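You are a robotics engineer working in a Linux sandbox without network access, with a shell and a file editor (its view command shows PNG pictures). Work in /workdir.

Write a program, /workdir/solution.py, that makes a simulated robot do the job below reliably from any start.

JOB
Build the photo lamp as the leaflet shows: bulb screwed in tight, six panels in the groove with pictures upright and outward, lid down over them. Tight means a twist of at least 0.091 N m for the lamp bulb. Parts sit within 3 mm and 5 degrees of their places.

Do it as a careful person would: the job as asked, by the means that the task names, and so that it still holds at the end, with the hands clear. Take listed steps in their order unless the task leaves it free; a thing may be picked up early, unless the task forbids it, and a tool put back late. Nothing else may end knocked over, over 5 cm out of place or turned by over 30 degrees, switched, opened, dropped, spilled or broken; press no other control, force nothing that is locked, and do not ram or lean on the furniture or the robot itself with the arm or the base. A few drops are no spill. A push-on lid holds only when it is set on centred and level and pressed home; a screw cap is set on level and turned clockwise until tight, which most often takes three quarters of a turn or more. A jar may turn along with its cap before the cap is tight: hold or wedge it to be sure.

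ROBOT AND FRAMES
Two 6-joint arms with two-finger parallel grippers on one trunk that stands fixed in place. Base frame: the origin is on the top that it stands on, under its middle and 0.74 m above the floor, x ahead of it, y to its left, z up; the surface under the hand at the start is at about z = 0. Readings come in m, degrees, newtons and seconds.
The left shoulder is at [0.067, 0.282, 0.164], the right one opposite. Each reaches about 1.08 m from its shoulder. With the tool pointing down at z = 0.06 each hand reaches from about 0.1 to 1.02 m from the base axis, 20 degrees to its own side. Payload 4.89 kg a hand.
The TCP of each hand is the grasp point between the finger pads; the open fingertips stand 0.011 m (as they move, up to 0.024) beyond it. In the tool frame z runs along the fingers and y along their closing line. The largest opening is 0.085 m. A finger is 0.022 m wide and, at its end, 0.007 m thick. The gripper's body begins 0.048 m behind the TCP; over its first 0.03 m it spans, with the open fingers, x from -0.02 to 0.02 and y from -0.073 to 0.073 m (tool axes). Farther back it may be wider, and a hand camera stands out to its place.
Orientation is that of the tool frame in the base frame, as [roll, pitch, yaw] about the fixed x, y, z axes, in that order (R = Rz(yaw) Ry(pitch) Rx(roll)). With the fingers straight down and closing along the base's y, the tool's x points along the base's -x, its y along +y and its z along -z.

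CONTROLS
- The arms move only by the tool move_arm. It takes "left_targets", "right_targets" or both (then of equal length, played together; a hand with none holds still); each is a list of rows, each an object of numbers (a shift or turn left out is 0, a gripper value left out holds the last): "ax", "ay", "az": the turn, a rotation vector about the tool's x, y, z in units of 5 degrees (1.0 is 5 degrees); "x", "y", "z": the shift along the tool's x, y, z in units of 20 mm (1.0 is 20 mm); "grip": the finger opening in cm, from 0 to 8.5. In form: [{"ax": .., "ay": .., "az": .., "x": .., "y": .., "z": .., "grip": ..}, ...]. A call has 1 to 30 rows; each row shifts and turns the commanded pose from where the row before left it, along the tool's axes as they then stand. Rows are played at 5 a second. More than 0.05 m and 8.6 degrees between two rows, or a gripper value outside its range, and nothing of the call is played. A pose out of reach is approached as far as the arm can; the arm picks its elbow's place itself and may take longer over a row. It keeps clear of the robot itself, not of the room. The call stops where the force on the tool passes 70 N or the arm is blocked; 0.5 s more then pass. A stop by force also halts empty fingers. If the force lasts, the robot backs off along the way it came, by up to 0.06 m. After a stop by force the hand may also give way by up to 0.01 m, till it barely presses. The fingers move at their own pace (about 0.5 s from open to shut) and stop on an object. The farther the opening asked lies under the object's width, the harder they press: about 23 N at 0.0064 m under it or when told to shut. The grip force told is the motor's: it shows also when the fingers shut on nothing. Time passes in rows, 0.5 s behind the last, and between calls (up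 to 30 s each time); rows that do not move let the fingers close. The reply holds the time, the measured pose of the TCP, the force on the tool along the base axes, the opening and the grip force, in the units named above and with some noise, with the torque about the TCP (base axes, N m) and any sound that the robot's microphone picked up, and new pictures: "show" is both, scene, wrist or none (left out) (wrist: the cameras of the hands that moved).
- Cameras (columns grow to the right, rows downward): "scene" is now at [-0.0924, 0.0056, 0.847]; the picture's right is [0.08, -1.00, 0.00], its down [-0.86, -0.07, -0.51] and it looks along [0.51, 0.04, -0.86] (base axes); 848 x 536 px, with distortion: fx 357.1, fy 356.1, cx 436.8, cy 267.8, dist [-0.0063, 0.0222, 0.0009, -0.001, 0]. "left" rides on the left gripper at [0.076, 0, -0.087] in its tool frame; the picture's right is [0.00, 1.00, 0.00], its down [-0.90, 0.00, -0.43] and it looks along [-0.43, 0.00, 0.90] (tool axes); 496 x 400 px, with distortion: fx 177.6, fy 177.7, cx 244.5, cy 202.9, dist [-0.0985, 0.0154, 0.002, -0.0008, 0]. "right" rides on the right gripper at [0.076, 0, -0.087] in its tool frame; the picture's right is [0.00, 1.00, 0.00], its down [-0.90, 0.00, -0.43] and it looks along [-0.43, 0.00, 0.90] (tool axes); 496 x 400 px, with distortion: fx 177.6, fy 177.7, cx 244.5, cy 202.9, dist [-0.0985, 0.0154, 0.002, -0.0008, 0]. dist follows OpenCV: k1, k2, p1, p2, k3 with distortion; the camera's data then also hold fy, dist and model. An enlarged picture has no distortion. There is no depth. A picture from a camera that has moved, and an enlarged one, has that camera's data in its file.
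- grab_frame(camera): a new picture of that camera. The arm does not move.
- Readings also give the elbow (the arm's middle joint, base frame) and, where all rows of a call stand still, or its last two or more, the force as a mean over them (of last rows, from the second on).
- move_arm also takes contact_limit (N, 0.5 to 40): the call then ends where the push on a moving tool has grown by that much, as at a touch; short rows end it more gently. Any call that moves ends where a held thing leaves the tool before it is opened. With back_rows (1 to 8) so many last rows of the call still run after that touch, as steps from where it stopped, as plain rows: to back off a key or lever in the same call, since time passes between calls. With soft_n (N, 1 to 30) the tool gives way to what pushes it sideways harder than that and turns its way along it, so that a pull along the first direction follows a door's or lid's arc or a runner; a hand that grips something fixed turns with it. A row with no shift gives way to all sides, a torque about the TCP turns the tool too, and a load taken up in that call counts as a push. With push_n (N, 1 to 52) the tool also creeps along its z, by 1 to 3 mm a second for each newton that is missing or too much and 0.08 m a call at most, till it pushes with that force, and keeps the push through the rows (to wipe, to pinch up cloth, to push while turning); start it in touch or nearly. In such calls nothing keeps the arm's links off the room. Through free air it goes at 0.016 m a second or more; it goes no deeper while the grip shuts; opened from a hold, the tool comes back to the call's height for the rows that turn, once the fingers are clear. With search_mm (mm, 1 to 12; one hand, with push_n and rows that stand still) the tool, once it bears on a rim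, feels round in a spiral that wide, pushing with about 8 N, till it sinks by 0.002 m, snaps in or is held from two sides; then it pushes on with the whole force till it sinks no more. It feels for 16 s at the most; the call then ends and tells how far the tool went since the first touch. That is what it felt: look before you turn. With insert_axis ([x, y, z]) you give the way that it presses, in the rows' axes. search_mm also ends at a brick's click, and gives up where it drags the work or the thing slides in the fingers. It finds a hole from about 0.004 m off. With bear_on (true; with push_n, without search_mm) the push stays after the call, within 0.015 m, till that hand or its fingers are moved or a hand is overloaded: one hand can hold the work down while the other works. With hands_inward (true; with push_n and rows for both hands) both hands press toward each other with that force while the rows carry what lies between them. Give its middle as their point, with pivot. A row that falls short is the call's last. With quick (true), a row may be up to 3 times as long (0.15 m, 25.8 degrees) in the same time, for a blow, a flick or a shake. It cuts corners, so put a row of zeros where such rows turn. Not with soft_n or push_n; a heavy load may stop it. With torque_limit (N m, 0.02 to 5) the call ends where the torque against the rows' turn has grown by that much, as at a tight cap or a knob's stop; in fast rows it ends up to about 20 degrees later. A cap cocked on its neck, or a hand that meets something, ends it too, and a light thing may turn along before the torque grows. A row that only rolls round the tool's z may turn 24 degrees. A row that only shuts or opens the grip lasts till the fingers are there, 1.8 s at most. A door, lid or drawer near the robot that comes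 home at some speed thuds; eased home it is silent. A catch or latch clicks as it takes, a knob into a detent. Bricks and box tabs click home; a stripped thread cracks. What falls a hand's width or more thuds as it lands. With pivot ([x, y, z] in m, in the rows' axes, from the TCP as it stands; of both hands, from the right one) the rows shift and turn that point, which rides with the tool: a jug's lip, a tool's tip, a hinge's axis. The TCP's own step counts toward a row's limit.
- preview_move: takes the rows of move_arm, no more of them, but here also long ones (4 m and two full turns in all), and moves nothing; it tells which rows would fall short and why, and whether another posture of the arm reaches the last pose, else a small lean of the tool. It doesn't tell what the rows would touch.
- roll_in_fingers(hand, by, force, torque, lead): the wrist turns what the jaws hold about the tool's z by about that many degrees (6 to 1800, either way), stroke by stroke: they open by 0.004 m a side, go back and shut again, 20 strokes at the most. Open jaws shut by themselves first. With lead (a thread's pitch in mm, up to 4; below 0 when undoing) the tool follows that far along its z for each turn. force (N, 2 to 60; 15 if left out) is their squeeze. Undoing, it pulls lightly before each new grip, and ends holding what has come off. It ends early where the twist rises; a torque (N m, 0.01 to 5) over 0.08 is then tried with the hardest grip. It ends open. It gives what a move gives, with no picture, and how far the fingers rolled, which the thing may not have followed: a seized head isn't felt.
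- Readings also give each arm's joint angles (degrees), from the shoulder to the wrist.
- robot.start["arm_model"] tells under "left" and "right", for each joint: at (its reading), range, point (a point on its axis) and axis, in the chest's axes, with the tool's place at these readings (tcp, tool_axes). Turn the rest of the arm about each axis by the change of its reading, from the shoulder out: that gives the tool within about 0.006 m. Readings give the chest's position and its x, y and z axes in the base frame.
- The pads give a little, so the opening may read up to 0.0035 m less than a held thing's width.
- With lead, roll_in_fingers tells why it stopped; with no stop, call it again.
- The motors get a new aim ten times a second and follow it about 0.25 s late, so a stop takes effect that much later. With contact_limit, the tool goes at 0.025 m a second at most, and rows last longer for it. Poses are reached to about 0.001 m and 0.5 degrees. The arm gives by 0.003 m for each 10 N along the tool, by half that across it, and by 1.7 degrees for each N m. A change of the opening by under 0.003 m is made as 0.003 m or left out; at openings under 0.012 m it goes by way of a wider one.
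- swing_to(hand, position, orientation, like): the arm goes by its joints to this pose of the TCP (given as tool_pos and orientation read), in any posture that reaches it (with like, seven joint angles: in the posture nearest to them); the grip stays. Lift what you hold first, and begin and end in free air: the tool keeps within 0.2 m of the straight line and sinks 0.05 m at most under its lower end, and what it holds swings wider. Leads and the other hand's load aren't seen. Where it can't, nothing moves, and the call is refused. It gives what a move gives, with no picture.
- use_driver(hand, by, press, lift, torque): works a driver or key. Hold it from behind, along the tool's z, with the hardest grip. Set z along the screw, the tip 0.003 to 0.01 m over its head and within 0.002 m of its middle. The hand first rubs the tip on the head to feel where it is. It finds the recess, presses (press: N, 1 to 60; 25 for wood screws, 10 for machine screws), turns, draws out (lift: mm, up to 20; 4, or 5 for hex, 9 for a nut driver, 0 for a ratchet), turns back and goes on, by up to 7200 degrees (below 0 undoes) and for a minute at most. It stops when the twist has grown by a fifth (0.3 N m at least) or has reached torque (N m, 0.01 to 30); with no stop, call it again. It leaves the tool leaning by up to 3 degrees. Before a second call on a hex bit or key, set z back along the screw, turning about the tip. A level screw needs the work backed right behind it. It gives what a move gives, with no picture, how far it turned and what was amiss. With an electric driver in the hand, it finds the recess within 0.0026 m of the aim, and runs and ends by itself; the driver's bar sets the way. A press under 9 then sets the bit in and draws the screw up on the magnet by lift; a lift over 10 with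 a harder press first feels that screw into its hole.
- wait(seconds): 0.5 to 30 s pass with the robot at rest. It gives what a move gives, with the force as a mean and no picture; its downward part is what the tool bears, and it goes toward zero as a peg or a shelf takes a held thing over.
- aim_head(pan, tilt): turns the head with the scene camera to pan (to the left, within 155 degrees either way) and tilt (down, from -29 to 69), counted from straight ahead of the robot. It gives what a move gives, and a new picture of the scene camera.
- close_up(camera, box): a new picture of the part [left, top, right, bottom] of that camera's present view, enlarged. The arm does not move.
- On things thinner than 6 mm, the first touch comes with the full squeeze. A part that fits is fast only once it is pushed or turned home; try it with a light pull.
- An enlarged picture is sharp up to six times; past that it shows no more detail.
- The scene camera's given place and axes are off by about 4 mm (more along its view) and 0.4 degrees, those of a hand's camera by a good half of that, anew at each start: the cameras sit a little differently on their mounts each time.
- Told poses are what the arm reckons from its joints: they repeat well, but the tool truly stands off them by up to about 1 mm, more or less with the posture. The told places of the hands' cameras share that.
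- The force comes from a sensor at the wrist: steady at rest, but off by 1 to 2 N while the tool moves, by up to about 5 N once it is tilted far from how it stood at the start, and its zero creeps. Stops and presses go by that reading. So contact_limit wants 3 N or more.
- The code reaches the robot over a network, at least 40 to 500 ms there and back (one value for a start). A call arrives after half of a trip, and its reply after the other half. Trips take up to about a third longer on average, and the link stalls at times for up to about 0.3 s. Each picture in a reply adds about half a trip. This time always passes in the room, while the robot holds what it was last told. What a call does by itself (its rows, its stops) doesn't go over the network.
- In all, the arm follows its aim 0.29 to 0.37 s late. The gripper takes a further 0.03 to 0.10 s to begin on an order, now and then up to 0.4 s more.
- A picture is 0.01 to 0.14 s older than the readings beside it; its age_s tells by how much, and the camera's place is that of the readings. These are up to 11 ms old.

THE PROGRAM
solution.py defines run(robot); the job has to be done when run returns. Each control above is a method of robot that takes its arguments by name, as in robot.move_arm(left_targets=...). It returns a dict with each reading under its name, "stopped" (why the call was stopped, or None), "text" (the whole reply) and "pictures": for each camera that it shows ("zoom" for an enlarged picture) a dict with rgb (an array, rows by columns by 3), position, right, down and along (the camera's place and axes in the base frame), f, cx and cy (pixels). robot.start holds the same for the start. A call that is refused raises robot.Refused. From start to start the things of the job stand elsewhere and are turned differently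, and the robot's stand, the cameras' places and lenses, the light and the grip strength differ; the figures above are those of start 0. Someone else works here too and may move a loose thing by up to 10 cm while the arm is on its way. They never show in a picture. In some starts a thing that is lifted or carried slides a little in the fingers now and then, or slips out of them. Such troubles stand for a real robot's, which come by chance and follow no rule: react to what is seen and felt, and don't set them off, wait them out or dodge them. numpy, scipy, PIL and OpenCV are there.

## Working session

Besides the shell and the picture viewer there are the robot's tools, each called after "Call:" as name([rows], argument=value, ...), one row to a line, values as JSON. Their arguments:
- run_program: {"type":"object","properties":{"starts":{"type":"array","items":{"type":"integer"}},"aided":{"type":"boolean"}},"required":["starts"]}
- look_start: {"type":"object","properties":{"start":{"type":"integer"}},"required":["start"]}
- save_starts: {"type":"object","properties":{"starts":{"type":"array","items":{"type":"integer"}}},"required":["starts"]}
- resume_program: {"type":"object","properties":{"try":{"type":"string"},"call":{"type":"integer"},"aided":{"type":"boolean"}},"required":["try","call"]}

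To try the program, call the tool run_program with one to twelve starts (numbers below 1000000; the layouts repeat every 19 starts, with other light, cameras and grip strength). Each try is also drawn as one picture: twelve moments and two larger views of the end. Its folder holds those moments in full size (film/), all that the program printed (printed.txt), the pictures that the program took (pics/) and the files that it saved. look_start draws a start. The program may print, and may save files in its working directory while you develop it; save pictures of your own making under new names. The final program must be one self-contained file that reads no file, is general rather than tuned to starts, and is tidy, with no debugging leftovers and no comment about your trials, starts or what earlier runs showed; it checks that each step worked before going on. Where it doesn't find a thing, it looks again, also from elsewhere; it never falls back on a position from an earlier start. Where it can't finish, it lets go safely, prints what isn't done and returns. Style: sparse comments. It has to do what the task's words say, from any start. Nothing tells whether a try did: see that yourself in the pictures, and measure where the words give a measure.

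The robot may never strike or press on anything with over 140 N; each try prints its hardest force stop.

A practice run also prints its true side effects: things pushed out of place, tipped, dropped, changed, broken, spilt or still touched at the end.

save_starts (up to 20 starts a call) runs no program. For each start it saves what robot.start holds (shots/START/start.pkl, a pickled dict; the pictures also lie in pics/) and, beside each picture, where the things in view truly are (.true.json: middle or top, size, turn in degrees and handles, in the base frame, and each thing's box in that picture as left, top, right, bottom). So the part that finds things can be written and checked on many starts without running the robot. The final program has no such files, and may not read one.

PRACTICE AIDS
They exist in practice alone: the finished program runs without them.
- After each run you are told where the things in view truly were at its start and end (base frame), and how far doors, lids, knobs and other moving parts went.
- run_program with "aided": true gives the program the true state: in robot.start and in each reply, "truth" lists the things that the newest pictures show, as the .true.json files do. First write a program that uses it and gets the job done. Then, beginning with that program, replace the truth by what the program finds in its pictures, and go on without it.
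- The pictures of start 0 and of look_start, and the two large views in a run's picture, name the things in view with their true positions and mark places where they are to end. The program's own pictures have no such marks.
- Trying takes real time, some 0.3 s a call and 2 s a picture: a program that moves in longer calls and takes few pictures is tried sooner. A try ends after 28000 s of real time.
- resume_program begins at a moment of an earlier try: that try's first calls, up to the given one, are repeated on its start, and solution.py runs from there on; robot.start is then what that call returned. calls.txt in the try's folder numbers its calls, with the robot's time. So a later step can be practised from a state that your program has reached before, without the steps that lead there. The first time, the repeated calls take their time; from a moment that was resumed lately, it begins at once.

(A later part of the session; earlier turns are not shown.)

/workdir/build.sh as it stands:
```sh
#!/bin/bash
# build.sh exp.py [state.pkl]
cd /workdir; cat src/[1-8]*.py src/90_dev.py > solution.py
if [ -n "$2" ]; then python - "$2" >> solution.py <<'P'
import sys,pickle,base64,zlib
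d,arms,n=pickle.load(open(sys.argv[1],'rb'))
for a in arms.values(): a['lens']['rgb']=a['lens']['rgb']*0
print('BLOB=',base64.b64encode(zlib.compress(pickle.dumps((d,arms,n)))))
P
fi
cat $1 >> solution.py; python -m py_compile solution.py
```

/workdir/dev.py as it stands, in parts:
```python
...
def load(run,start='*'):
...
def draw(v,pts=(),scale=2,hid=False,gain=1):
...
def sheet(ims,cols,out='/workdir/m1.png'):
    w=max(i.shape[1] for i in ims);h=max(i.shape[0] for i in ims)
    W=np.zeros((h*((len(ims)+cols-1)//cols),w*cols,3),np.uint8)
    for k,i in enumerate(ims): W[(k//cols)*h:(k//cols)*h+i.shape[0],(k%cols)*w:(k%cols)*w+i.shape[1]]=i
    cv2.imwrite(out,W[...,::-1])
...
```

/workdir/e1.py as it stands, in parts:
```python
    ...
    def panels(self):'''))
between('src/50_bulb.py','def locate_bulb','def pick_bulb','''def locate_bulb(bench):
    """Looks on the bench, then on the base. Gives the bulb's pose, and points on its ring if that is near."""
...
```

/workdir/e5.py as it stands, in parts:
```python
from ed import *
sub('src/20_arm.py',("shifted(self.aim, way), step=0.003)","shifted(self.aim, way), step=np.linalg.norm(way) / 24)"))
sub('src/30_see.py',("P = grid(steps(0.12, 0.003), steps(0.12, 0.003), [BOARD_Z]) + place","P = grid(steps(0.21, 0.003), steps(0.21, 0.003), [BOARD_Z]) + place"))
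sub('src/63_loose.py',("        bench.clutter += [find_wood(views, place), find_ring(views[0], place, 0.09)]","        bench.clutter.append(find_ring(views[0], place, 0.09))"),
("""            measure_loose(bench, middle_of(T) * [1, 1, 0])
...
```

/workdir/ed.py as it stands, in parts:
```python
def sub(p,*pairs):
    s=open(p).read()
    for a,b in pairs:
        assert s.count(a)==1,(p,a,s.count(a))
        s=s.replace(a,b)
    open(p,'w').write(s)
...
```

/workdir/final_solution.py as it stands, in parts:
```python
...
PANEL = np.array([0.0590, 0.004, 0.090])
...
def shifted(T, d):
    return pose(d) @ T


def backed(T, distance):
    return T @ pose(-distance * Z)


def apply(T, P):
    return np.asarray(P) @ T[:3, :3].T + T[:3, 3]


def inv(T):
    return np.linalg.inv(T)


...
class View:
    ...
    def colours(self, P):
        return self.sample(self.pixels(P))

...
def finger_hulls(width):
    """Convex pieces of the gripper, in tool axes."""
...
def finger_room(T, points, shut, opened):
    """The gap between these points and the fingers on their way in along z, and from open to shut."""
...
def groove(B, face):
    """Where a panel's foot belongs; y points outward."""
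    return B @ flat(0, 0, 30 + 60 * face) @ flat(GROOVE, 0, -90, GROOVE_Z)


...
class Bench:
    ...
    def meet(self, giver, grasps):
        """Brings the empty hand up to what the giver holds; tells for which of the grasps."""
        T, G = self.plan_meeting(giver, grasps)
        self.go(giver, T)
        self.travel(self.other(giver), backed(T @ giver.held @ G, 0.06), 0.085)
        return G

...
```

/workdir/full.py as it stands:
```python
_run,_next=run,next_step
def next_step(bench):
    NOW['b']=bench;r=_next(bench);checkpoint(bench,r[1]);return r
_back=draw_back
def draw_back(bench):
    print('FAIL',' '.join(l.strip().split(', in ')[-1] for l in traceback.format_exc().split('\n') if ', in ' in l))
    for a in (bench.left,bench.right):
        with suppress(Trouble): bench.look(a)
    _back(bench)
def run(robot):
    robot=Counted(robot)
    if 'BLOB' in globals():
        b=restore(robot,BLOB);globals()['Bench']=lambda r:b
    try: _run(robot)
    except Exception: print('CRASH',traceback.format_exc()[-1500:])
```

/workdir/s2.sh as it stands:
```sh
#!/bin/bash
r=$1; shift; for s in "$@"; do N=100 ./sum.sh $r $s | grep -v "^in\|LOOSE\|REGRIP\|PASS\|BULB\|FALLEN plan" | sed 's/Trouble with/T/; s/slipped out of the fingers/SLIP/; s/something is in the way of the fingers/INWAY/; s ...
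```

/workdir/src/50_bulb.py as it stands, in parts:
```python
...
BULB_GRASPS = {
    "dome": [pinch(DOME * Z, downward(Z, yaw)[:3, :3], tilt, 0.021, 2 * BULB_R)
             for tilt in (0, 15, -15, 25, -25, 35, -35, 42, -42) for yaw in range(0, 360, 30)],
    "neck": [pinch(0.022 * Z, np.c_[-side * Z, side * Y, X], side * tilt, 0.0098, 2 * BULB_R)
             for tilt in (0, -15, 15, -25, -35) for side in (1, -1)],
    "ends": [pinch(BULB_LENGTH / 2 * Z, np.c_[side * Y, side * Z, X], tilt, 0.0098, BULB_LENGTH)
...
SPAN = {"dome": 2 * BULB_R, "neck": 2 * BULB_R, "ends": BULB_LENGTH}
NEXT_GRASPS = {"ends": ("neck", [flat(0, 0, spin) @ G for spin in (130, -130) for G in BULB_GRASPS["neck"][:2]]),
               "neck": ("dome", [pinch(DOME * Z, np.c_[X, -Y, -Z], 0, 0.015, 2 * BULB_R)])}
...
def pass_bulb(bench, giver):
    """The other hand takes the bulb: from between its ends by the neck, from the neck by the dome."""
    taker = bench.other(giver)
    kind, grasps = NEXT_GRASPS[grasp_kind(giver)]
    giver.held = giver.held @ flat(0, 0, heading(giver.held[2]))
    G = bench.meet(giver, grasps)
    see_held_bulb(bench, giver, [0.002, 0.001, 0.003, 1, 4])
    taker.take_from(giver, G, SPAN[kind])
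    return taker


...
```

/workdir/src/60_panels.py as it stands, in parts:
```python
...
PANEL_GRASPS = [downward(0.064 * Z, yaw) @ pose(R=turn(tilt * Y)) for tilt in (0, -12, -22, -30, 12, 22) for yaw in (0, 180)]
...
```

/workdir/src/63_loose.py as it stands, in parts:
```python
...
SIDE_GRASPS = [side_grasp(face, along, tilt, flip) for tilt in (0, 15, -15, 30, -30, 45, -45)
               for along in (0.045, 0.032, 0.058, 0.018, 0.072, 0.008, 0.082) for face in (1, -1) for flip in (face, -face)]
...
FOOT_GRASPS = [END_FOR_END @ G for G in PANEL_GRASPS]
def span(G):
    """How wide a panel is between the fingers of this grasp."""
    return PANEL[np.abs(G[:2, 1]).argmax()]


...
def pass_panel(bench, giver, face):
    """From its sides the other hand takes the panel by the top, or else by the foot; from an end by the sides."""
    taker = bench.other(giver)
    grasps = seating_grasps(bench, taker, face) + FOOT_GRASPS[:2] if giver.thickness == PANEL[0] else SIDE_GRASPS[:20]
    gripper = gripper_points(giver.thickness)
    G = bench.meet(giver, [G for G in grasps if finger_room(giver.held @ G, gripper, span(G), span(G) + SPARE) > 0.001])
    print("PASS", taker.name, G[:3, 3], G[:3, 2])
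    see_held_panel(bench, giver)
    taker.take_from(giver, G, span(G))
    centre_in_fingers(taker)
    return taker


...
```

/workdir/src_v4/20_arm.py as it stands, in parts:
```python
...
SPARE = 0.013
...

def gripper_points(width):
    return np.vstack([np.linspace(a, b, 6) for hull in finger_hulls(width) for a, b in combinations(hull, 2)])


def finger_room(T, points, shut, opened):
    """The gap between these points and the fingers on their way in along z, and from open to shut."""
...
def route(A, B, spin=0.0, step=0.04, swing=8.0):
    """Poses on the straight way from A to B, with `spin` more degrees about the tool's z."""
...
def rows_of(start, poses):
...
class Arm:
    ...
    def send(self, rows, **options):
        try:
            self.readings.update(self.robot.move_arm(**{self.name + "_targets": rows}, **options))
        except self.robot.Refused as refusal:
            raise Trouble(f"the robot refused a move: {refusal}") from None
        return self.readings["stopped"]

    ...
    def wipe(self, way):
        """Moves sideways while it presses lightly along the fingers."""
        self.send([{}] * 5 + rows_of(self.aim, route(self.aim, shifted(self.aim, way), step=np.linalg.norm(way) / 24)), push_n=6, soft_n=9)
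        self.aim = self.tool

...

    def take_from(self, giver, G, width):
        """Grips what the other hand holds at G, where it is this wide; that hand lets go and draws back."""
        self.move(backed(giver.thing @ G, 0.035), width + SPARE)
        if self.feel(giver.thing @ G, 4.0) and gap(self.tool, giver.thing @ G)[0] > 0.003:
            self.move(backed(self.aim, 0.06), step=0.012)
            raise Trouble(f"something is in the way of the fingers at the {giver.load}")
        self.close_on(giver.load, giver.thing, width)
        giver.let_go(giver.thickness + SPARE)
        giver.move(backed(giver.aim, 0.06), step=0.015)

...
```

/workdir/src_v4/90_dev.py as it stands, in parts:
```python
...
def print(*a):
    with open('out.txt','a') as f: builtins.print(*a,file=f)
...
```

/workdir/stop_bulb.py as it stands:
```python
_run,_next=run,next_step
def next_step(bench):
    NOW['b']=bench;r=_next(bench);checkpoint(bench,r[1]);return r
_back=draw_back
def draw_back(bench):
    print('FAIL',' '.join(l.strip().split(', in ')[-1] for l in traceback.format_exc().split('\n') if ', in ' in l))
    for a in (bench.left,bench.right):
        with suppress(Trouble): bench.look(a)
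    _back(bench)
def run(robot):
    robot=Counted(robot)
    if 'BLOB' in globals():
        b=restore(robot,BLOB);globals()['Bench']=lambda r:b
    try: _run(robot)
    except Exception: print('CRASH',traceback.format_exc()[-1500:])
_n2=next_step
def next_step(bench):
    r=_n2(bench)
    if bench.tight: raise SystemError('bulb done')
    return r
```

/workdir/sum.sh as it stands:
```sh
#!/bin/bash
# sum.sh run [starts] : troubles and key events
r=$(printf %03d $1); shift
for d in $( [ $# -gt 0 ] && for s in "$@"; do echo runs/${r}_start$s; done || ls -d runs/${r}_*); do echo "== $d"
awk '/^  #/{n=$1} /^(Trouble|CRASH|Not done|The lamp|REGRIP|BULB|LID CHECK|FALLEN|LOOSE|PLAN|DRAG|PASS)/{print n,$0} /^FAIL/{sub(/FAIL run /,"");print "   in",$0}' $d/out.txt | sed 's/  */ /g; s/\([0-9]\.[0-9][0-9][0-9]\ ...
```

```bash
cd /workdir && cat > t39.py <<'P'
from dev import *
vs=load(41,90)
def gp(width,n): return np.vstack([np.linspace(a, b, n) for hull in finger_hulls(width) for a, b in combinations(hull, 2)])
G0=NEXT_GRASPS['neck'][1][0]
for i,G in enumerate(BULB_GRASPS['neck']):
    held=inv(G)
    print(i,G[:3,2],[[round(1000*finger_room(held@backed(G0,d),gp(.026,n),.026,.039),1) for d in (0,.002,.004,.006)] for n in (6,20)])
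for k,v in enumerate(vs):
    if v.held is not None and v.hand=='right' and v.width>.02 and k<45:
        print(k,inv(v.held)[:3,3],inv(v.held)[:3,2],[round(1000*finger_room(v.held@backed(G0,d),gp(.026,20),.026,.039),1) for d in (0,.002,.004,.006)])
ks=[k for k,v in enumerate(vs) if v.hand=='left' and .03<v.width<.045][:2]
print(ks)
sheet([draw(vs[ks[0]],scale=1.3),draw(vs[ks[0]+1],scale=1.3)],2)
P
python t39.py; grep -h "^BULB" runs/0[234]*/out.txt | awk '{printf "%s %s %.0f\n",$2,$3,$4}' | sort | uniq -c
```

```text
0 [1. 0. 0.] [[0.0, 2.0, 4.0, 6.0], [0.0, 1.8, 3.6, 5.6]]
1 [1. 0. 0.] [[0.0, 2.0, 4.0, 6.0], [0.0, 1.8, 3.6, 5.6]]
2 [0.9659 0.     0.2588] [[2.0, 4.0, 6.0, 8.0], [2.0, 4.0, 6.0, 8.0]]
3 [0.9659 0.     0.2588] [[2.0, 4.0, 6.0, 8.0], [2.0, 4.0, 6.0, 8.0]]
4 [ 0.9659  0.     -0.2588] [[-2.0, -1.1, 0.9, 2.7], [-2.9, -1.2, 0.1, 1.8]]
5 [ 0.9659  0.     -0.2588] [[-2.0, -1.1, 0.9, 2.7], [-2.9, -1.2, 0.1, 1.8]]
6 [0.9063 0.     0.4226] [[1.6, 3.6, 5.6, 7.6], [1.6, 3.6, 5.6, 7.6]]
7 [0.9063 0.     0.4226] [[1.6, 3.6, 5.6, 7.6], [1.6, 3.6, 5.6, 7.6]]
8 [0.8192 0.     0.5736] [[2.0, 4.0, 6.0, 8.0], [2.0, 4.0, 6.0, 8.0]]
9 [0.8192 0.     0.5736] [[2.0, 4.0, 6.0, 8.0], [2.0, 4.0, 6.0, 8.0]]
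13 [-0.0149 -0.0004  0.0273] [ 0.9597  0.     -0.281 ] [-3.7, -2.4, -0.6, 0.6]
16 [-0.0125  0.0002  0.0286] [ 0.9606  0.0006 -0.278 ] [-5.3, -3.9, -2.6, -0.6]
17 [-0.0125  0.0002  0.0286] [ 0.9606  0.     -0.278 ] [-5.3, -3.9, -2.6, -0.6]
20 [-0.0122  0.0004  0.0287] [ 0.9616  0.004  -0.2743] [-5.5, -4.2, -2.7, -0.9]
21 [-0.0122  0.0004  0.0287] [ 0.9616  0.     -0.2743] [-5.5, -4.2, -2.8, -0.9]
24 [-0.0118  0.0003  0.029 ] [ 0.9621 -0.0003 -0.2728] [-5.9, -4.4, -3.1, -1.1]
25 [-0.0118  0.0003  0.029 ] [ 0.9621  0.     -0.2728] [-5.9, -4.4, -3.1, -1.1]
28 [-0.0125  0.0002  0.0287] [ 0.9611 -0.0012 -0.2761] [-5.4, -4.0, -2.6, -0.8]
29 [-0.0125  0.0001  0.0287] [ 0.9611  0.     -0.2761] [-5.4, -4.0, -2.6, -0.8]
32 [-0.0123  0.0002  0.0287] [ 0.9612  0.0015 -0.2758] [-5.5, -4.2, -2.8, -0.9]
33 [-0.0123  0.0002  0.0287] [ 0.9612  0.     -0.2758] [-5.5, -4.2, -2.8, -0.9]
36 [-0.0122  0.0003  0.029 ] [ 0.9603  0.0008 -0.279 ] [-5.8, -4.5, -2.9, -1.2]
37 [-0.0122  0.0003  0.029 ] [ 0.9603  0.     -0.279 ] [-5.8, -4.5, -3.0, -1.2]
40 [-0.0122  0.0005  0.0286] [ 0.962   0.0027 -0.2729] [-5.7, -4.3, -2.8, -1.1]
41 [-0.0122  0.0005  0.0286] [ 0.962   0.     -0.2729] [-5.7, -4.3, -2.8, -1.1]
[15, 19]
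      7 right dome 0
      7 right dome 25
      8 right ends 0
      4 right ends 12
      1 right ends 22
      6 right ends 30
     65 right neck 0
     10 right neck 15
```

```bash
cd /workdir && python - <<'P'
from ed import *
sub('src/50_bulb.py',('''    taker.take_from(giver, G, SPAN[kind])
    return taker
''','''    depths = [backed(G, short) for short in np.arange(0, 0.0075, 0.001)] if kind == "dome" else [G]
    G = next((G for G in depths if giver.room_for(G, SPAN[kind]) > -0.002), depths[-1])
    print("PASS bulb", G[:3, 3], giver.room_for(G, SPAN[kind]))
    taker.take_from(giver, G, SPAN[kind])
    return taker
'''))
sub('src/20_arm.py',('''def gripper_points(width):
    return np.vstack([np.linspace(a, b, 6) for hull in finger_hulls(width) for a, b in combinations(hull, 2)])


''',''),('''    def take_from(self, giver, G, width):''','''    def room_for(self, G, width):
        """The gap between these fingers and those of the other hand, should it grip the held thing at G."""
        points = [np.linspace(a, b, 12) for hull in finger_hulls(self.thickness) for a, b in combinations(hull, 2)]
        return finger_room(self.held @ G, np.vstack(points), width, width + SPARE)

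    def take_from(self, giver, G, width):'''),
('''        self.send([{}] * 5 + rows_of(self.aim, route(self.aim, shifted(self.aim, way), step=np.linalg.norm(way) / 24)), push_n=6, soft_n=9)
''','''        poses = route(self.aim, shifted(self.aim, way), step=np.linalg.norm(way) / 24)
        self.send([{}] * 5 + rows_of(self.aim, poses), push_n=6, soft_n=9)
'''))
sub('src/63_loose.py',('''    gripper = gripper_points(giver.thickness)
    G = bench.meet(giver, [G for G in grasps if finger_room(giver.held @ G, gripper, span(G), span(G) + SPARE) > 0.001])
''','''    G = bench.meet(giver, [G for G in grasps if giver.room_for(G, span(G)) > 0.001])
'''))
P
cat > t40.py <<'P'
from dev import *
def gp(width,n): return np.vstack([np.linspace(a, b, n) for hull in finger_hulls(width) for a, b in combinations(hull, 2)])
d=0;tot=0
for H in PANEL_GRASPS[:6]+FOOT_GRASPS[:6]+SIDE_GRASPS[:60]:
    w=span(H);gs=PANEL_GRASPS+FOOT_GRASPS[:2] if w==PANEL[0] else SIDE_GRASPS[:20]
    a,b=([finger_room(inv(H)@G,gp(w,n),span(G),span(G)+SPARE)>.001 for G in gs] for n in (6,12))
    tot+=1
    if a!=b: d+=1;print(H[:3,3],H[:3,2],sum(a),sum(b))
print(d,tot)
P
python t40.py; ./build.sh stop_bulb.py; cat stop_bulb.py | tail -12; grep -l "^BULB right neck 1[45]" runs/0[234]*/out.txt | tr '\n' ' '
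```

```text
[0.    0.    0.064] [ 0.  0. -1.] 20 16
[0.    0.    0.064] [ 0.  0. -1.] 20 16
[0.    0.    0.026] [-0.  0.  1.] 20 16
[0.    0.    0.026] [-0.  0.  1.] 20 16
[0.    0.01  0.058] [ 0. -1.  0.] 12 8
[0.    0.01  0.058] [ 0. -1.  0.] 12 8
[ 0.    -0.01   0.058] [0. 1. 0.] 12 8
[ 0.    -0.01   0.058] [0. 1. 0.] 12 8
[0.     0.0111 0.053 ] [ 0.     -0.9659 -0.2588] 4 8
[ 0.     -0.0111  0.053 ] [ 0.      0.9659 -0.2588] 4 8
[0.     0.0111 0.077 ] [ 0.     -0.9659  0.2588] 8 4
[ 0.     -0.0111  0.077 ] [0.     0.9659 0.2588] 8 4
12 72
    _back(bench)
def run(robot):
    robot=Counted(robot)
    if 'BLOB' in globals():
        b=restore(robot,BLOB);globals()['Bench']=lambda r:b
    try: _run(robot)
    except Exception: print('CRASH',traceback.format_exc()[-1500:])
_n2=next_step
def next_step(bench):
    r=_n2(bench)
    if bench.tight: raise SystemError('bulb done')
    return r
runs/024_start8/out.txt runs/027_start14/out.txt runs/029_start46/out.txt runs/030_start52/out.txt runs/031_start52/out.txt runs/032_start65/out.txt runs/035_start66/out.txt runs/035_start71/out.txt runs/041_start90/out.txt 
```

```bash
cd /workdir && cat > t40.py <<'P'
from dev import *
def gp(width,n): return np.vstack([np.linspace(a, b, n) for hull in finger_hulls(width) for a, b in combinations(hull, 2)])
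for H in [PANEL_GRASPS[0]]+SIDE_GRASPS[:12:4]:
    w=span(H);gs=PANEL_GRASPS[::2]+FOOT_GRASPS[:1] if w==PANEL[0] else SIDE_GRASPS[:20:4]
    print(H[:3,3],*(np.round([1000*finger_room(inv(H)@G,gp(w,n),span(G),span(G)+SPARE) for G in gs],1) for n in (6,12,30)))
P
python t40.py
```

```text
[0.    0.    0.064] [12.7 13.5  5.  17.5  1.1] [10.5 13.5  6.6 17.5 -1.2] [10.7 13.2  5.1 17.5 -1.4]
[0.    0.01  0.045] [10.9  8.9  7.5  5.9  8.9  7.5 10.9] [11.8  9.6  6.5  4.7  9.6  6.5 11.8] [10.5  8.6  6.5  4.9  8.6  6.5 10.5]
[0.    0.01  0.032] [14.5 11.7  8.3  7.4 11.7  8.3  8.6] [14.6 11.4  8.   7.1 11.4  8.   7.3] [14.2 10.3  7.9  6.7 10.3  7.9  6.5]
[0.    0.01  0.058] [ 8.6  5.2  1.6 -1.6  5.2  1.6 14.5] [ 7.3  3.9  0.4 -2.7  3.9  0.4 14.6] [ 6.5  3.  -0.2 -3.   3.  -0.2 14.2]
```

```bash
cd /workdir && grep CHECKPOINT runs/041_start90/out.txt | head -3; f=$(ls runs/041_start90/state*.pkl | sed 's/.*state//; s/.pkl//' | sort -n | sed -n 2p); echo $f; ./build.sh stop_bulb.py runs/041_start90/state$f.pkl
```

```text
CHECKPOINT 0 finding the parts
CHECKPOINT 31 the bulb
CHECKPOINT 62 the bulb
31
```

Call:
resume_program(try="runs/041_start90", call=31)

```text
start 90: the program ran to its end; ended at 266 s after 94 calls; force stops 0; side effects: none; picture: runs/042_start90/film.png
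truly, at the start (base frame, m): photo lamp base middle [0.254, -0.124, 0.02], turned 167.0 degrees; photo panel middle [0.174, 0.128, 0.054], turned -91.0 degrees; photo panel middle [0.227, 0.127, 0.054], turned -91.0 degrees; photo panel middle [0.284, 0.127, 0.054], turned -91.0 degrees; photo panel middle [0.173, 0.028, 0.054], turned -91.0 degrees; photo panel middle [0.226, 0.027, 0.054], turned -91.0 degrees; photo panel middle [0.283, 0.027, 0.054], turned -91.0 degrees; photo lamp lid middle [0.246, -0.471, 0.026], turned -22.0 degrees; lamp bulb middle [0.271, -0.266, 0.022], turned 129.0 degrees; folded cleaning cloth middle [0.89, 0.26, 0.13], turned 180.0 degrees; photo lamp leaflet middle [0.521, -0.166, 0.133], turned -97.0 degrees
truly, at the end (base frame, m): photo lamp base middle [0.254, -0.124, 0.02], turned 168.0 degrees; photo panel middle [0.174, 0.128, 0.054], turned -91.0 degrees; photo panel middle [0.227, 0.127, 0.054], turned -91.0 degrees; photo panel middle [0.284, 0.127, 0.054], turned -91.0 degrees; photo panel middle [0.173, 0.028, 0.054], turned -91.0 degrees; photo panel middle [0.226, 0.027, 0.054], turned -91.0 degrees; photo panel middle [0.283, 0.027, 0.054], turned -91.0 degrees; photo lamp lid middle [0.246, -0.471, 0.026], turned -22.0 degrees; lamp bulb middle [0.254, -0.124, 0.06], turned 97.0 degrees; panel board middle [0.226, 0.077, 0.012], turned -91.0 degrees; photo lamp leaflet middle [0.521, -0.166, 0.133], turned -97.0 degrees; lid board middle [0.222, -0.367, 0.012], turned -80.0 degrees
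```

```bash
cd /workdir && grep "^held\|^PASS\|^tip\|^Trouble\|^turned\|grip l" runs/042_start90/out.txt | cut -c1-150 | head -14
```

```text
held bulb [-2.2129 -1.7461 -1.2382] [-1.9372  0.04   -0.    ] 0.7 42
PASS bulb [0.     0.     0.0652] -0.0015809912301202218
  #56 grip l t 102.9 [0.2991, -0.018, 0.2026] err [ 0.5 -0.3  1. ] [ 0.  -0.2 -0.1] F [-1.8, -0.9, 0.1] T 0.1 w 0.0251 22.8  
held bulb [-0.7492  0.6689  2.1102] [-1.1404  0.4709  0.    ] 0.6507936507936508 41
tip [ 0.688  -0.1266  1.2977]
  #75 grip l t 144.7 [0.253, -0.125, 0.0975] err [ 0.3 -0.2  1. ] [-0.1 -0.  -0.5] F [0.1, 0.3, -0.4] T 0.01 w 0.0391 0.1  
  #82 grip l t 160.4 [0.2544, -0.1231, 0.0839] err [-0.8  1.3 -0.1] [ 0.1  0.2 -0.1] F [-0.1, 0.5, 0.5] T 0.05 w 0.0255 22.9  
turned 479.71619042262245 None
  #85 grip l t 171.3 [0.2541, -0.1235, 0.082] err [-1.1  0.8  2.8] [-0.1 -0.  -0.1] F [-0.1, -0.7, -0.4] T 0.04 w 0.0391 0.0  
  #92 grip l t 186.8 [0.2544, -0.1237, 0.0825] err [-0.9 -0.2 -2.5] [ 0.1  0.3 -0. ] F [-2.1, 0.7, 0.7] T 0.02 w 0.0251 22.9  
turned 719.4225004636899 None
  #95 grip l t 196.8 [0.2546, -0.1231, 0.0804] err [-0.7  0.4  0.2] [-0.  -0.2  0.1] F [0.1, -0.7, -0.2] T 0.02 w 0.0391 0.0  
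  #102 grip l t 212.3 [0.2541, -0.1234, 0.0802] err [ 0.7 -1.3  0.3] [ 0.1  0.1 -0.2] F [0.1, 0.0, 0.4] T 0.04 w 0.0255 23.1  
turned 959.3046476922327 None
```

```bash
cd /workdir && ./build.sh full.py
```

```text
(no output)
```

Call:
run_program(starts=[97,98,99,100,101,102,103,104,105,106,107,108])

```text
start 97: the program ran to its end; ended at 955 s after 435 calls; force stops 0; side effects: none; picture: runs/043_start97/film.png
truly, at the start (base frame, m): photo lamp base middle [0.29, -0.136, 0.02], turned 83.0 degrees; photo panel middle [0.174, 0.134, 0.054], turned -88.0 degrees; photo panel middle [0.226, 0.136, 0.054], turned -88.0 degrees; photo panel middle [0.284, 0.139, 0.054], turned -88.0 degrees; photo panel middle [0.178, 0.034, 0.054], turned -88.0 degrees; photo panel middle [0.23, 0.036, 0.054], turned -88.0 degrees; photo panel middle [0.288, 0.039, 0.054], turned -88.0 degrees; photo lamp lid middle [0.232, -0.482, 0.026], turned 81.0 degrees; photo lamp leaflet middle [0.526, -0.219, 0.133], turned -93.0 degrees; folded cleaning cloth middle [0.89, 0.26, 0.13], turned 180.0 degrees; lid board middle [0.225, -0.392, 0.012], turned -100.0 degrees
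truly, at the end (base frame, m): photo lamp base middle [0.287, -0.138, 0.02], turned 82.0 degrees; photo panel middle [0.232, -0.13, 0.057], turned -98.0 degrees; photo panel middle [0.253, -0.182, 0.057], turned -38.0 degrees; photo panel middle [0.308, -0.19, 0.057], turned 22.0 degrees; photo panel middle [0.266, -0.086, 0.057], turned -158.0 degrees; photo panel middle [0.322, -0.093, 0.057], turned 142.0 degrees; photo panel middle [0.343, -0.145, 0.057], turned 82.0 degrees; photo lamp lid middle [0.288, -0.138, 0.111], turned 82.0 degrees; photo lamp leaflet middle [0.526, -0.219, 0.133], turned -93.0 degrees

start 98: the program ran to its end; ended at 675 s after 360 calls; force stops 0; side effects: none; picture: runs/043_start98/film.png
truly, at the start (base frame, m): photo lamp base middle [0.299, -0.077, 0.02], turned -79.0 degrees; photo panel middle [0.217, 0.176, 0.054], turned -87.0 degrees; photo panel middle [0.27, 0.18, 0.054], turned -87.0 degrees; photo panel middle [0.327, 0.183, 0.054], turned -87.0 degrees; photo panel middle [0.223, 0.076, 0.054], turned -87.0 degrees; photo panel middle [0.276, 0.08, 0.054], turned -87.0 degrees; photo panel middle [0.333, 0.083, 0.054], turned -87.0 degrees; photo lamp lid middle [0.322, -0.426, 0.026], turned 25.0 degrees; lamp bulb middle [0.34, -0.248, 0.022], turned -125.0 degrees; photo lamp leaflet middle [0.559, -0.203, 0.133], turned -90.0 degrees; panel board middle [0.273, 0.13, 0.012], turned -87.0 degrees; lid board middle [0.3, -0.325, 0.012], turned -93.0 degrees
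truly, at the end (base frame, m): photo lamp base middle [0.296, -0.074, 0.02], turned -82.0 degrees; photo panel middle [0.352, -0.066, 0.057], turned 98.0 degrees; photo panel middle [0.317, -0.022, 0.057], turned 158.0 degrees; photo panel middle [0.262, -0.03, 0.057], turned -142.0 degrees; photo panel middle [0.331, -0.118, 0.057], turned 38.0 degrees; photo panel middle [0.276, -0.126, 0.057], turned -22.0 degrees; photo panel middle [0.241, -0.083, 0.057], turned -82.0 degrees; photo lamp lid middle [0.297, -0.074, 0.111], turned 38.0 degrees; lamp bulb middle [0.296, -0.074, 0.06], turned 120.0 degrees; photo lamp leaflet middle [0.559, -0.203, 0.133], turned -90.0 degrees

start 99: the program ran to its end; ended at 745 s after 383 calls; force stops 0; side effects: none; picture: runs/043_start99/film.png
truly, at the start (base frame, m): photo lamp base middle [0.282, -0.043, 0.02], turned 9.0 degrees; photo panel middle [0.225, 0.204, 0.054], turned -93.0 degrees; photo panel middle [0.278, 0.201, 0.054], turned -93.0 degrees; photo panel middle [0.335, 0.198, 0.054], turned -93.0 degrees; photo panel middle [0.22, 0.104, 0.054], turned -93.0 degrees; photo panel middle [0.273, 0.101, 0.054], turned -93.0 degrees; photo panel middle [0.33, 0.099, 0.054], turned -93.0 degrees; photo lamp lid middle [0.333, -0.374, 0.025], turned 34.0 degrees; lamp bulb middle [0.29, -0.232, 0.022], turned 12.0 degrees; photo lamp leaflet middle [0.554, -0.107, 0.133], turned -93.0 degrees; folded cleaning cloth middle [0.94, 0.36, 0.13], turned 180.0 degrees
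truly, at the end (base frame, m): photo lamp base middle [0.283, -0.042, 0.02], turned 7.0 degrees; photo panel middle [0.276, 0.014, 0.057], turned -173.0 degrees; photo panel middle [0.231, -0.021, 0.057], turned -113.0 degrees; photo panel middle [0.238, -0.075, 0.057], turned -53.0 degrees; photo panel middle [0.327, -0.007, 0.057], turned 127.0 degrees; photo panel middle [0.335, -0.063, 0.057], turned 67.0 degrees; photo panel middle [0.29, -0.097, 0.057], turned 7.0 degrees; photo lamp lid middle [0.283, -0.041, 0.111], turned 8.0 degrees; photo lamp leaflet middle [0.554, -0.107, 0.133], turned -93.0 degrees

start 100: the program ran to its end; ended at 673 s after 366 calls; force stops 0; side effects: none; picture: runs/043_start100/film.png
truly, at the start (base frame, m): photo lamp base middle [0.284, -0.032, 0.02], turned -21.0 degrees; photo panel middle [0.187, 0.225, 0.054], turned -90.0 degrees; photo panel middle [0.24, 0.225, 0.054], turned -90.0 degrees; photo panel middle [0.297, 0.225, 0.054], turned -90.0 degrees; photo panel middle [0.187, 0.125, 0.054], turned -90.0 degrees; photo panel middle [0.24, 0.125, 0.054], turned -90.0 degrees; photo panel middle [0.297, 0.125, 0.054], turned -90.0 degrees; photo lamp lid middle [0.283, -0.308, 0.026], turned -21.0 degrees; lamp bulb middle [0.222, -0.172, 0.022], turned -7.0 degrees; photo lamp leaflet middle [0.508, -0.052, 0.133], turned -87.0 degrees; folded cleaning cloth middle [0.89, 0.36, 0.13], turned 180.0 degrees; lid board middle [0.24, -0.27, 0.012], turned -90.0 degrees
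truly, at the end (base frame, m): photo lamp base middle [0.284, -0.033, 0.02], turned -21.0 degrees; photo panel middle [0.304, 0.019, 0.057], turned 158.0 degrees; photo panel middle [0.249, 0.011, 0.057], turned -142.0 degrees; photo panel middle [0.228, -0.042, 0.057], turned -82.0 degrees; photo panel middle [0.339, -0.024, 0.057], turned 99.0 degrees; photo panel middle [0.319, -0.076, 0.057], turned 39.0 degrees; photo panel middle [0.264, -0.085, 0.057], turned -21.0 degrees; photo lamp lid middle [0.284, -0.034, 0.111], turned -22.0 degrees; photo lamp leaflet middle [0.508, -0.052, 0.133], turned -87.0 degrees

start 101: the program ran to its end; ended at 710 s after 378 calls; force stops 0; side effects: none; picture: runs/043_start101/film.png
truly, at the start (base frame, m): photo lamp base middle [0.29, -0.003, 0.02], turned -88.0 degrees; photo panel middle [0.242, 0.25, 0.054], turned -88.0 degrees; photo panel middle [0.295, 0.251, 0.054], turned -88.0 degrees; photo panel middle [0.352, 0.253, 0.054], turned -88.0 degrees; photo panel middle [0.246, 0.15, 0.054], turned -88.0 degrees; photo panel middle [0.298, 0.151, 0.054], turned -88.0 degrees; photo panel middle [0.356, 0.153, 0.054], turned -88.0 degrees; photo lamp lid middle [0.243, -0.31, 0.024], turned -123.0 degrees; lamp bulb middle [0.284, -0.19, 0.022], turned -113.0 degrees; photo lamp leaflet middle [0.578, -0.023, 0.133], turned -96.0 degrees; lid board middle [0.314, -0.233, 0.012], turned -96.0 degrees; folded cleaning cloth middle [0.94, 0.41, 0.13], turned 180.0 degrees
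truly, at the end (base frame, m): photo lamp base middle [0.293, -0.004, 0.02], turned -93.0 degrees; photo panel middle [0.349, -0.008, 0.057], turned 87.0 degrees; photo panel middle [0.323, 0.043, 0.057], turned 147.0 degrees; photo panel middle [0.268, 0.047, 0.057], turned -153.0 degrees; photo panel middle [0.318, -0.054, 0.057], turned 27.0 degrees; photo panel middle [0.262, -0.05, 0.057], turned -33.0 degrees; photo panel middle [0.237, -0.001, 0.057], turned -93.0 degrees; photo lamp lid middle [0.294, -0.003, 0.111], turned -153.0 degrees

start 102: the program ran to its end; ended at 779 s after 425 calls; force stops 0; side effects: none; picture: runs/043_start102/film.png
truly, at the start (base frame, m): photo lamp base middle [0.302, -0.086, 0.02], turned -134.0 degrees; photo panel middle [0.234, 0.18, 0.054], turned -87.0 degrees; photo panel middle [0.287, 0.183, 0.054], turned -87.0 degrees; photo panel middle [0.344, 0.186, 0.054], turned -87.0 degrees; photo panel middle [0.24, 0.08, 0.054], turned -87.0 degrees; photo panel middle [0.293, 0.083, 0.054], turned -87.0 degrees; photo panel middle [0.35, 0.086, 0.054], turned -87.0 degrees; photo lamp lid middle [0.324, -0.369, 0.026], turned 85.0 degrees; lamp bulb middle [0.342, -0.225, 0.022], turned 140.0 degrees; photo lamp leaflet middle [0.539, -0.033, 0.133], turned -88.0 degrees; panel board middle [0.29, 0.133, 0.012], turned -87.0 degrees
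truly, at the end (base frame, m): photo lamp base middle [0.303, -0.087, 0.02], turned -135.0 degrees; photo panel middle [0.343, -0.126, 0.057], turned 45.0 degrees; photo panel middle [0.357, -0.072, 0.057], turned 105.0 degrees; photo panel middle [0.316, -0.032, 0.057], turned 165.0 degrees; photo panel middle [0.29, -0.141, 0.057], turned -15.0 degrees; photo panel middle [0.249, -0.102, 0.057], turned -75.0 degrees; photo panel middle [0.263, -0.048, 0.057], turned -135.0 degrees; photo lamp lid middle [0.304, -0.087, 0.111], turned 106.0 degrees; lamp bulb middle [0.303, -0.087, 0.06], turned 108.0 degrees; photo lamp leaflet middle [0.539, -0.033, 0.133], turned -88.0 degrees

start 103: the program ran to its end; ended at 723 s after 381 calls; force stops 0; side effects: none; picture: runs/043_start103/film.png
truly, at the start (base frame, m): photo lamp base middle [0.339, -0.134, 0.02], turned -7.0 degrees; photo panel middle [0.217, 0.112, 0.054], turned -80.0 degrees; photo panel middle [0.269, 0.121, 0.054], turned -80.0 degrees; photo panel middle [0.326, 0.131, 0.054], turned -80.0 degrees; photo panel middle [0.235, 0.014, 0.054], turned -80.0 degrees; photo panel middle [0.287, 0.023, 0.054], turned -80.0 degrees; photo panel middle [0.343, 0.033, 0.054], turned -80.0 degrees; photo lamp lid middle [0.298, -0.474, 0.026], turned -52.0 degrees; lamp bulb middle [0.278, -0.333, 0.022], turned -129.0 degrees; photo lamp leaflet middle [0.571, -0.18, 0.133], turned -97.0 degrees; lid board middle [0.308, -0.407, 0.012], turned -70.0 degrees; panel board middle [0.278, 0.072, 0.012], turned -80.0 degrees
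truly, at the end (base frame, m): photo lamp base middle [0.337, -0.135, 0.02], turned -8.0 degrees; photo panel middle [0.344, -0.079, 0.057], turned 172.0 degrees; photo panel middle [0.292, -0.101, 0.057], turned -128.0 degrees; photo panel middle [0.285, -0.157, 0.057], turned -67.0 degrees; photo panel middle [0.388, -0.113, 0.057], turned 112.0 degrees; photo panel middle [0.382, -0.168, 0.057], turned 52.0 degrees; photo panel middle [0.331, -0.191, 0.057], turned -8.0 degrees; photo lamp lid middle [0.336, -0.135, 0.111], turned -67.0 degrees; lamp bulb middle [0.337, -0.135, 0.06], turned 72.0 degrees; photo lamp leaflet middle [0.571, -0.18, 0.133], turned -97.0 degrees

start 104: the program ran to its end; ended at 780 s after 424 calls; force stops 0; side effects: none; picture: runs/043_start104/film.png
truly, at the start (base frame, m): photo lamp base middle [0.269, -0.092, 0.02], turned 41.0 degrees; photo panel middle [0.227, 0.183, 0.054], turned -87.0 degrees; photo panel middle [0.28, 0.186, 0.054], turned -87.0 degrees; photo panel middle [0.337, 0.189, 0.054], turned -87.0 degrees; photo panel middle [0.233, 0.083, 0.054], turned -87.0 degrees; photo panel middle [0.286, 0.086, 0.054], turned -87.0 degrees; photo panel middle [0.343, 0.09, 0.054], turned -87.0 degrees; photo lamp lid middle [0.243, -0.397, 0.026], turned 151.0 degrees; lamp bulb middle [0.328, -0.255, 0.022], turned -88.0 degrees; photo lamp leaflet middle [0.56, -0.178, 0.133], turned -86.0 degrees; folded cleaning cloth middle [0.94, 0.31, 0.13], turned 180.0 degrees; lid board middle [0.286, -0.334, 0.012], turned -89.0 degrees
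truly, at the end (base frame, m): photo lamp base middle [0.269, -0.092, 0.02], turned 41.0 degrees; photo panel middle [0.232, -0.05, 0.057], turned -139.0 degrees; photo panel middle [0.214, -0.102, 0.057], turned -79.0 degrees; photo panel middle [0.25, -0.145, 0.057], turned -19.0 degrees; photo panel middle [0.288, -0.039, 0.057], turned 161.0 degrees; photo panel middle [0.324, -0.082, 0.057], turned 101.0 degrees; photo panel middle [0.306, -0.134, 0.057], turned 41.0 degrees; photo lamp lid middle [0.269, -0.092, 0.111], turned 161.0 degrees; photo lamp leaflet middle [0.56, -0.178, 0.133], turned -86.0 degrees

start 105: the program ran to its end; ended at 813 s after 401 calls; force stops 0; side effects: none; picture: runs/043_start105/film.png
truly, at the start (base frame, m): photo lamp base middle [0.253, -0.086, 0.02], turned 94.0 degrees; photo panel middle [0.192, 0.168, 0.054], turned -94.0 degrees; photo panel middle [0.245, 0.165, 0.054], turned -94.0 degrees; photo panel middle [0.302, 0.161, 0.054], turned -94.0 degrees; photo panel middle [0.185, 0.068, 0.054], turned -94.0 degrees; photo panel middle [0.238, 0.065, 0.054], turned -94.0 degrees; photo panel middle [0.295, 0.061, 0.054], turned -94.0 degrees; photo lamp lid middle [0.254, -0.414, 0.026], turned 17.0 degrees; lamp bulb middle [0.26, -0.219, 0.022], turned -38.0 degrees; photo lamp leaflet middle [0.506, 0.011, 0.133], turned -89.0 degrees; folded cleaning cloth middle [0.89, 0.31, 0.13], turned 180.0 degrees; lid board middle [0.246, -0.314, 0.012], turned -89.0 degrees
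truly, at the end (base frame, m): photo lamp base middle [0.253, -0.085, 0.02], turned 94.0 degrees; photo panel middle [0.197, -0.089, 0.057], turned -86.0 degrees; photo panel middle [0.228, -0.135, 0.057], turned -26.0 degrees; photo panel middle [0.284, -0.132, 0.057], turned 34.0 degrees; photo panel middle [0.222, -0.039, 0.057], turned -146.0 degrees; photo panel middle [0.278, -0.035, 0.057], turned 154.0 degrees; photo panel middle [0.309, -0.081, 0.057], turned 94.0 degrees; photo lamp lid middle [0.253, -0.085, 0.111], turned 34.0 degrees

start 106: the program ran to its end; ended at 668 s after 342 calls; force stops 0; side effects: none; picture: runs/043_start106/film.png
truly, at the start (base frame, m): photo lamp base middle [0.325, -0.096, 0.02], turned 172.0 degrees; photo panel middle [0.238, 0.16, 0.054], turned -86.0 degrees; photo panel middle [0.291, 0.164, 0.054], turned -86.0 degrees; photo panel middle [0.348, 0.168, 0.054], turned -86.0 degrees; photo panel middle [0.246, 0.06, 0.054], turned -86.0 degrees; photo panel middle [0.299, 0.064, 0.054], turned -86.0 degrees; photo panel middle [0.356, 0.068, 0.054], turned -86.0 degrees; photo lamp lid middle [0.254, -0.403, 0.026], turned -97.0 degrees; lamp bulb middle [0.332, -0.225, 0.022], turned -108.0 degrees; photo lamp leaflet middle [0.579, -0.135, 0.133], turned -101.0 degrees; panel board middle [0.295, 0.114, 0.012], turned -86.0 degrees; lid board middle [0.281, -0.311, 0.012], turned -91.0 degrees
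truly, at the end (base frame, m): photo lamp base middle [0.321, -0.091, 0.02], turned 173.0 degrees; photo panel middle [0.315, -0.147, 0.057], turned -7.0 degrees; photo panel middle [0.366, -0.125, 0.057], turned 54.0 degrees; photo panel middle [0.373, -0.068, 0.057], turned 113.0 degrees; photo panel middle [0.27, -0.113, 0.057], turned -67.0 degrees; photo panel middle [0.276, -0.058, 0.057], turned -126.0 degrees; photo panel middle [0.328, -0.035, 0.057], turned 174.0 degrees; photo lamp lid middle [0.322, -0.091, 0.111], turned -127.0 degrees; lamp bulb middle [0.321, -0.091, 0.06], turned 137.0 degrees; photo lamp leaflet middle [0.579, -0.135, 0.133], turned -101.0 degrees

start 107: the program ran to its end; ended at 969 s after 469 calls; force stops 0; side effects: none; picture: runs/043_start107/film.png
truly, at the start (base frame, m): photo lamp base middle [0.318, -0.009, 0.02], turned -17.0 degrees; photo panel middle [0.24, 0.277, 0.054], turned -94.0 degrees; photo panel middle [0.293, 0.273, 0.054], turned -94.0 degrees; photo panel middle [0.35, 0.269, 0.054], turned -94.0 degrees; photo panel middle [0.233, 0.177, 0.054], turned -94.0 degrees; photo panel middle [0.286, 0.174, 0.054], turned -94.0 degrees; photo panel middle [0.343, 0.169, 0.054], turned -94.0 degrees; photo lamp lid middle [0.345, -0.327, 0.024], turned 83.0 degrees; lamp bulb middle [0.297, -0.212, 0.022], turned -64.0 degrees; photo lamp leaflet middle [0.551, -0.058, 0.133], turned -91.0 degrees; panel board middle [0.289, 0.223, 0.012], turned -94.0 degrees; lid board middle [0.29, -0.22, 0.012], turned -90.0 degrees
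truly, at the end (base frame, m): photo lamp base middle [0.318, -0.01, 0.02], turned -17.0 degrees; photo panel middle [0.333, 0.045, 0.057], turned 163.0 degrees; photo panel middle [0.28, 0.031, 0.057], turned -136.0 degrees; photo panel middle [0.263, -0.023, 0.057], turned -77.0 degrees; photo panel middle [0.373, 0.004, 0.057], turned 103.0 degrees; photo panel middle [0.357, -0.05, 0.057], turned 44.0 degrees; photo panel middle [0.302, -0.064, 0.057], turned -16.0 degrees; photo lamp lid middle [0.318, -0.009, 0.111], turned 103.0 degrees; photo lamp leaflet middle [0.551, -0.058, 0.133], turned -91.0 degrees

start 108: the program ran to its end; ended at 652 s after 321 calls; force stops 0; side effects: none; picture: runs/043_start108/film.png
truly, at the start (base frame, m): photo lamp base middle [0.326, -0.046, 0.02], turned 3.0 degrees; photo panel middle [0.219, 0.213, 0.054], turned -86.0 degrees; photo panel middle [0.272, 0.216, 0.054], turned -86.0 degrees; photo panel middle [0.329, 0.22, 0.054], turned -86.0 degrees; photo panel middle [0.225, 0.113, 0.054], turned -86.0 degrees; photo panel middle [0.278, 0.117, 0.054], turned -86.0 degrees; photo panel middle [0.335, 0.12, 0.054], turned -86.0 degrees; photo lamp lid middle [0.305, -0.343, 0.026], turned -162.0 degrees; lamp bulb middle [0.276, -0.243, 0.022], turned -65.0 degrees; photo lamp leaflet middle [0.583, 0.005, 0.133], turned -88.0 degrees; folded cleaning cloth middle [0.94, 0.36, 0.13], turned 180.0 degrees
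truly, at the end (base frame, m): photo lamp base middle [0.326, -0.047, 0.02], turned 4.0 degrees; photo panel middle [0.321, 0.009, 0.057], turned -176.0 degrees; photo panel middle [0.275, -0.023, 0.057], turned -116.0 degrees; photo panel middle [0.28, -0.079, 0.057], turned -56.0 degrees; photo panel middle [0.372, -0.015, 0.057], turned 125.0 degrees; photo panel middle [0.376, -0.071, 0.057], turned 65.0 degrees; photo panel middle [0.331, -0.102, 0.057], turned 5.0 degrees; photo lamp lid middle [0.326, -0.047, 0.111], turned -176.0 degrees
```

```bash
cd /workdir && ./s2.sh 43 97 98 99 100 101 102 103 104 105 106 107 108 | grep -v "The lamp is built"; grep -l "The lamp is built" runs/043*/out.txt | wc -l; grep -c REGRIP runs/043*/out.txt | tr '\n' ' '; grep -h "^PASS bulb" runs/043*/out.txt | cut -c1-50
```

```text
== runs/043_start97
#242 T panel 5 of 6: the panel SLIP
#264 PLAN left 0.004 False 0.001
#432 LID CHECK [0.419 0.671 0.884] 0.711
== runs/043_start98
#357 LID CHECK [0.178 0.618 1.120] 0.725
== runs/043_start99
#380 LID CHECK [0.355 1.097 0.323] 0.536
== runs/043_start100
#347 LID CHECK [ 1.527 -0.059 0.877] 0.557
#363 LID CHECK [ 1.300 -0.631 0.651] 0.502
== runs/043_start101
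#375 LID CHECK [0.945 0.650 0.430] 0.750
== runs/043_start102
#422 LID CHECK [ 0.637 -0.052 0.910] 0.783
== runs/043_start103
#362 LID CHECK [0.766 0.989 1.072] 0.736
#378 LID CHECK [-0.599 0.103 1.093] 0.752
== runs/043_start104
#421 LID CHECK [ 0.244 -0.332 0.693] 0.745
== runs/043_start105
#398 LID CHECK [ 0.358 -0.187 1.118] 0.805
== runs/043_start106
#339 LID CHECK [1.068 0.422 0.577] 0.609
== runs/043_start107
#141 T panel 1 of 6: the panel SLIP
#164 PLAN left 0.004 False 0.001
#450 LID CHECK [1.450 0.429 1.000] 0.7
#466 LID CHECK [0.598 0.427 1.187] 0.705
== runs/043_start108
#318 LID CHECK [ 0.168 -0.302 1.040] 0.683
12
runs/043_start100/out.txt:0 runs/043_start101/out.txt:1 runs/043_start102/out.txt:0 runs/043_start103/out.txt:1 runs/043_start104/out.txt:2 runs/043_start105/out.txt:3 runs/043_start106/out.txt:2 runs/043_start107/out.txt:4 runs/043_start108/out.txt:0 runs/043_start97/out.txt:3 runs/043_start98/out.txt:0 runs/043_start99/out.txt:0 PASS bulb [ 0.0086 -0.0103  0.022 ] 0.005779541101
PASS bulb [0.     0.     0.0612] -0.00167706586477
PASS bulb [0.     0.     0.0612] -0.00142350788724
PASS bulb [0.     0.     0.0622] -0.00179788325403
PASS bulb [ 0.0086 -0.0103  0.022 ] 0.006649464360
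PASS bulb [0.     0.     0.0622] -0.00120626927141
PASS bulb [0.     0.     0.0612] 0.000534265190453
PASS bulb [0.     0.     0.0612] 3.318767419713264
PASS bulb [0.     0.     0.0622] -0.00142355045606
PASS bulb [0.     0.     0.0612] -0.00093805436290
PASS bulb [0.     0.     0.0622] -0.00139034243372
PASS bulb [ 0.0086 -0.0103  0.022 ] 0.007637625878
PASS bulb [0.     0.     0.0612] -0.00121389962730
PASS bulb [0.     0.     0.0612] -0.00100835273979
PASS bulb [0.     0.     0.0612] -0.00077091804335
```

```bash
cd /workdir && cat > t41.py <<'P'
from dev import *
rows=[]
for run,s in ((40,82),(40,83),(40,84),(41,89),(43,97),(43,107)):
    vs=load(run,s)[-3:];B=vs[-1].state['base'];row=[]
    for f in range(6):
        T=groove(B,f);v=max(vs,key=lambda v:apply(inv(T),v.eye)[1])
        zz,xx=np.meshgrid(np.linspace(.092,0,150),np.linspace(.031,-.031,100),indexing='ij')
        P=apply(T,np.stack([xx,0*xx+.002,zz],-1))
        im=v.colours(P);row.append(np.clip(im*220/np.percentile(im,98),0,255).astype(np.uint8))
    rows+=row
sheet(rows,12)
P
python t41.py
```

```text
(no output)
```

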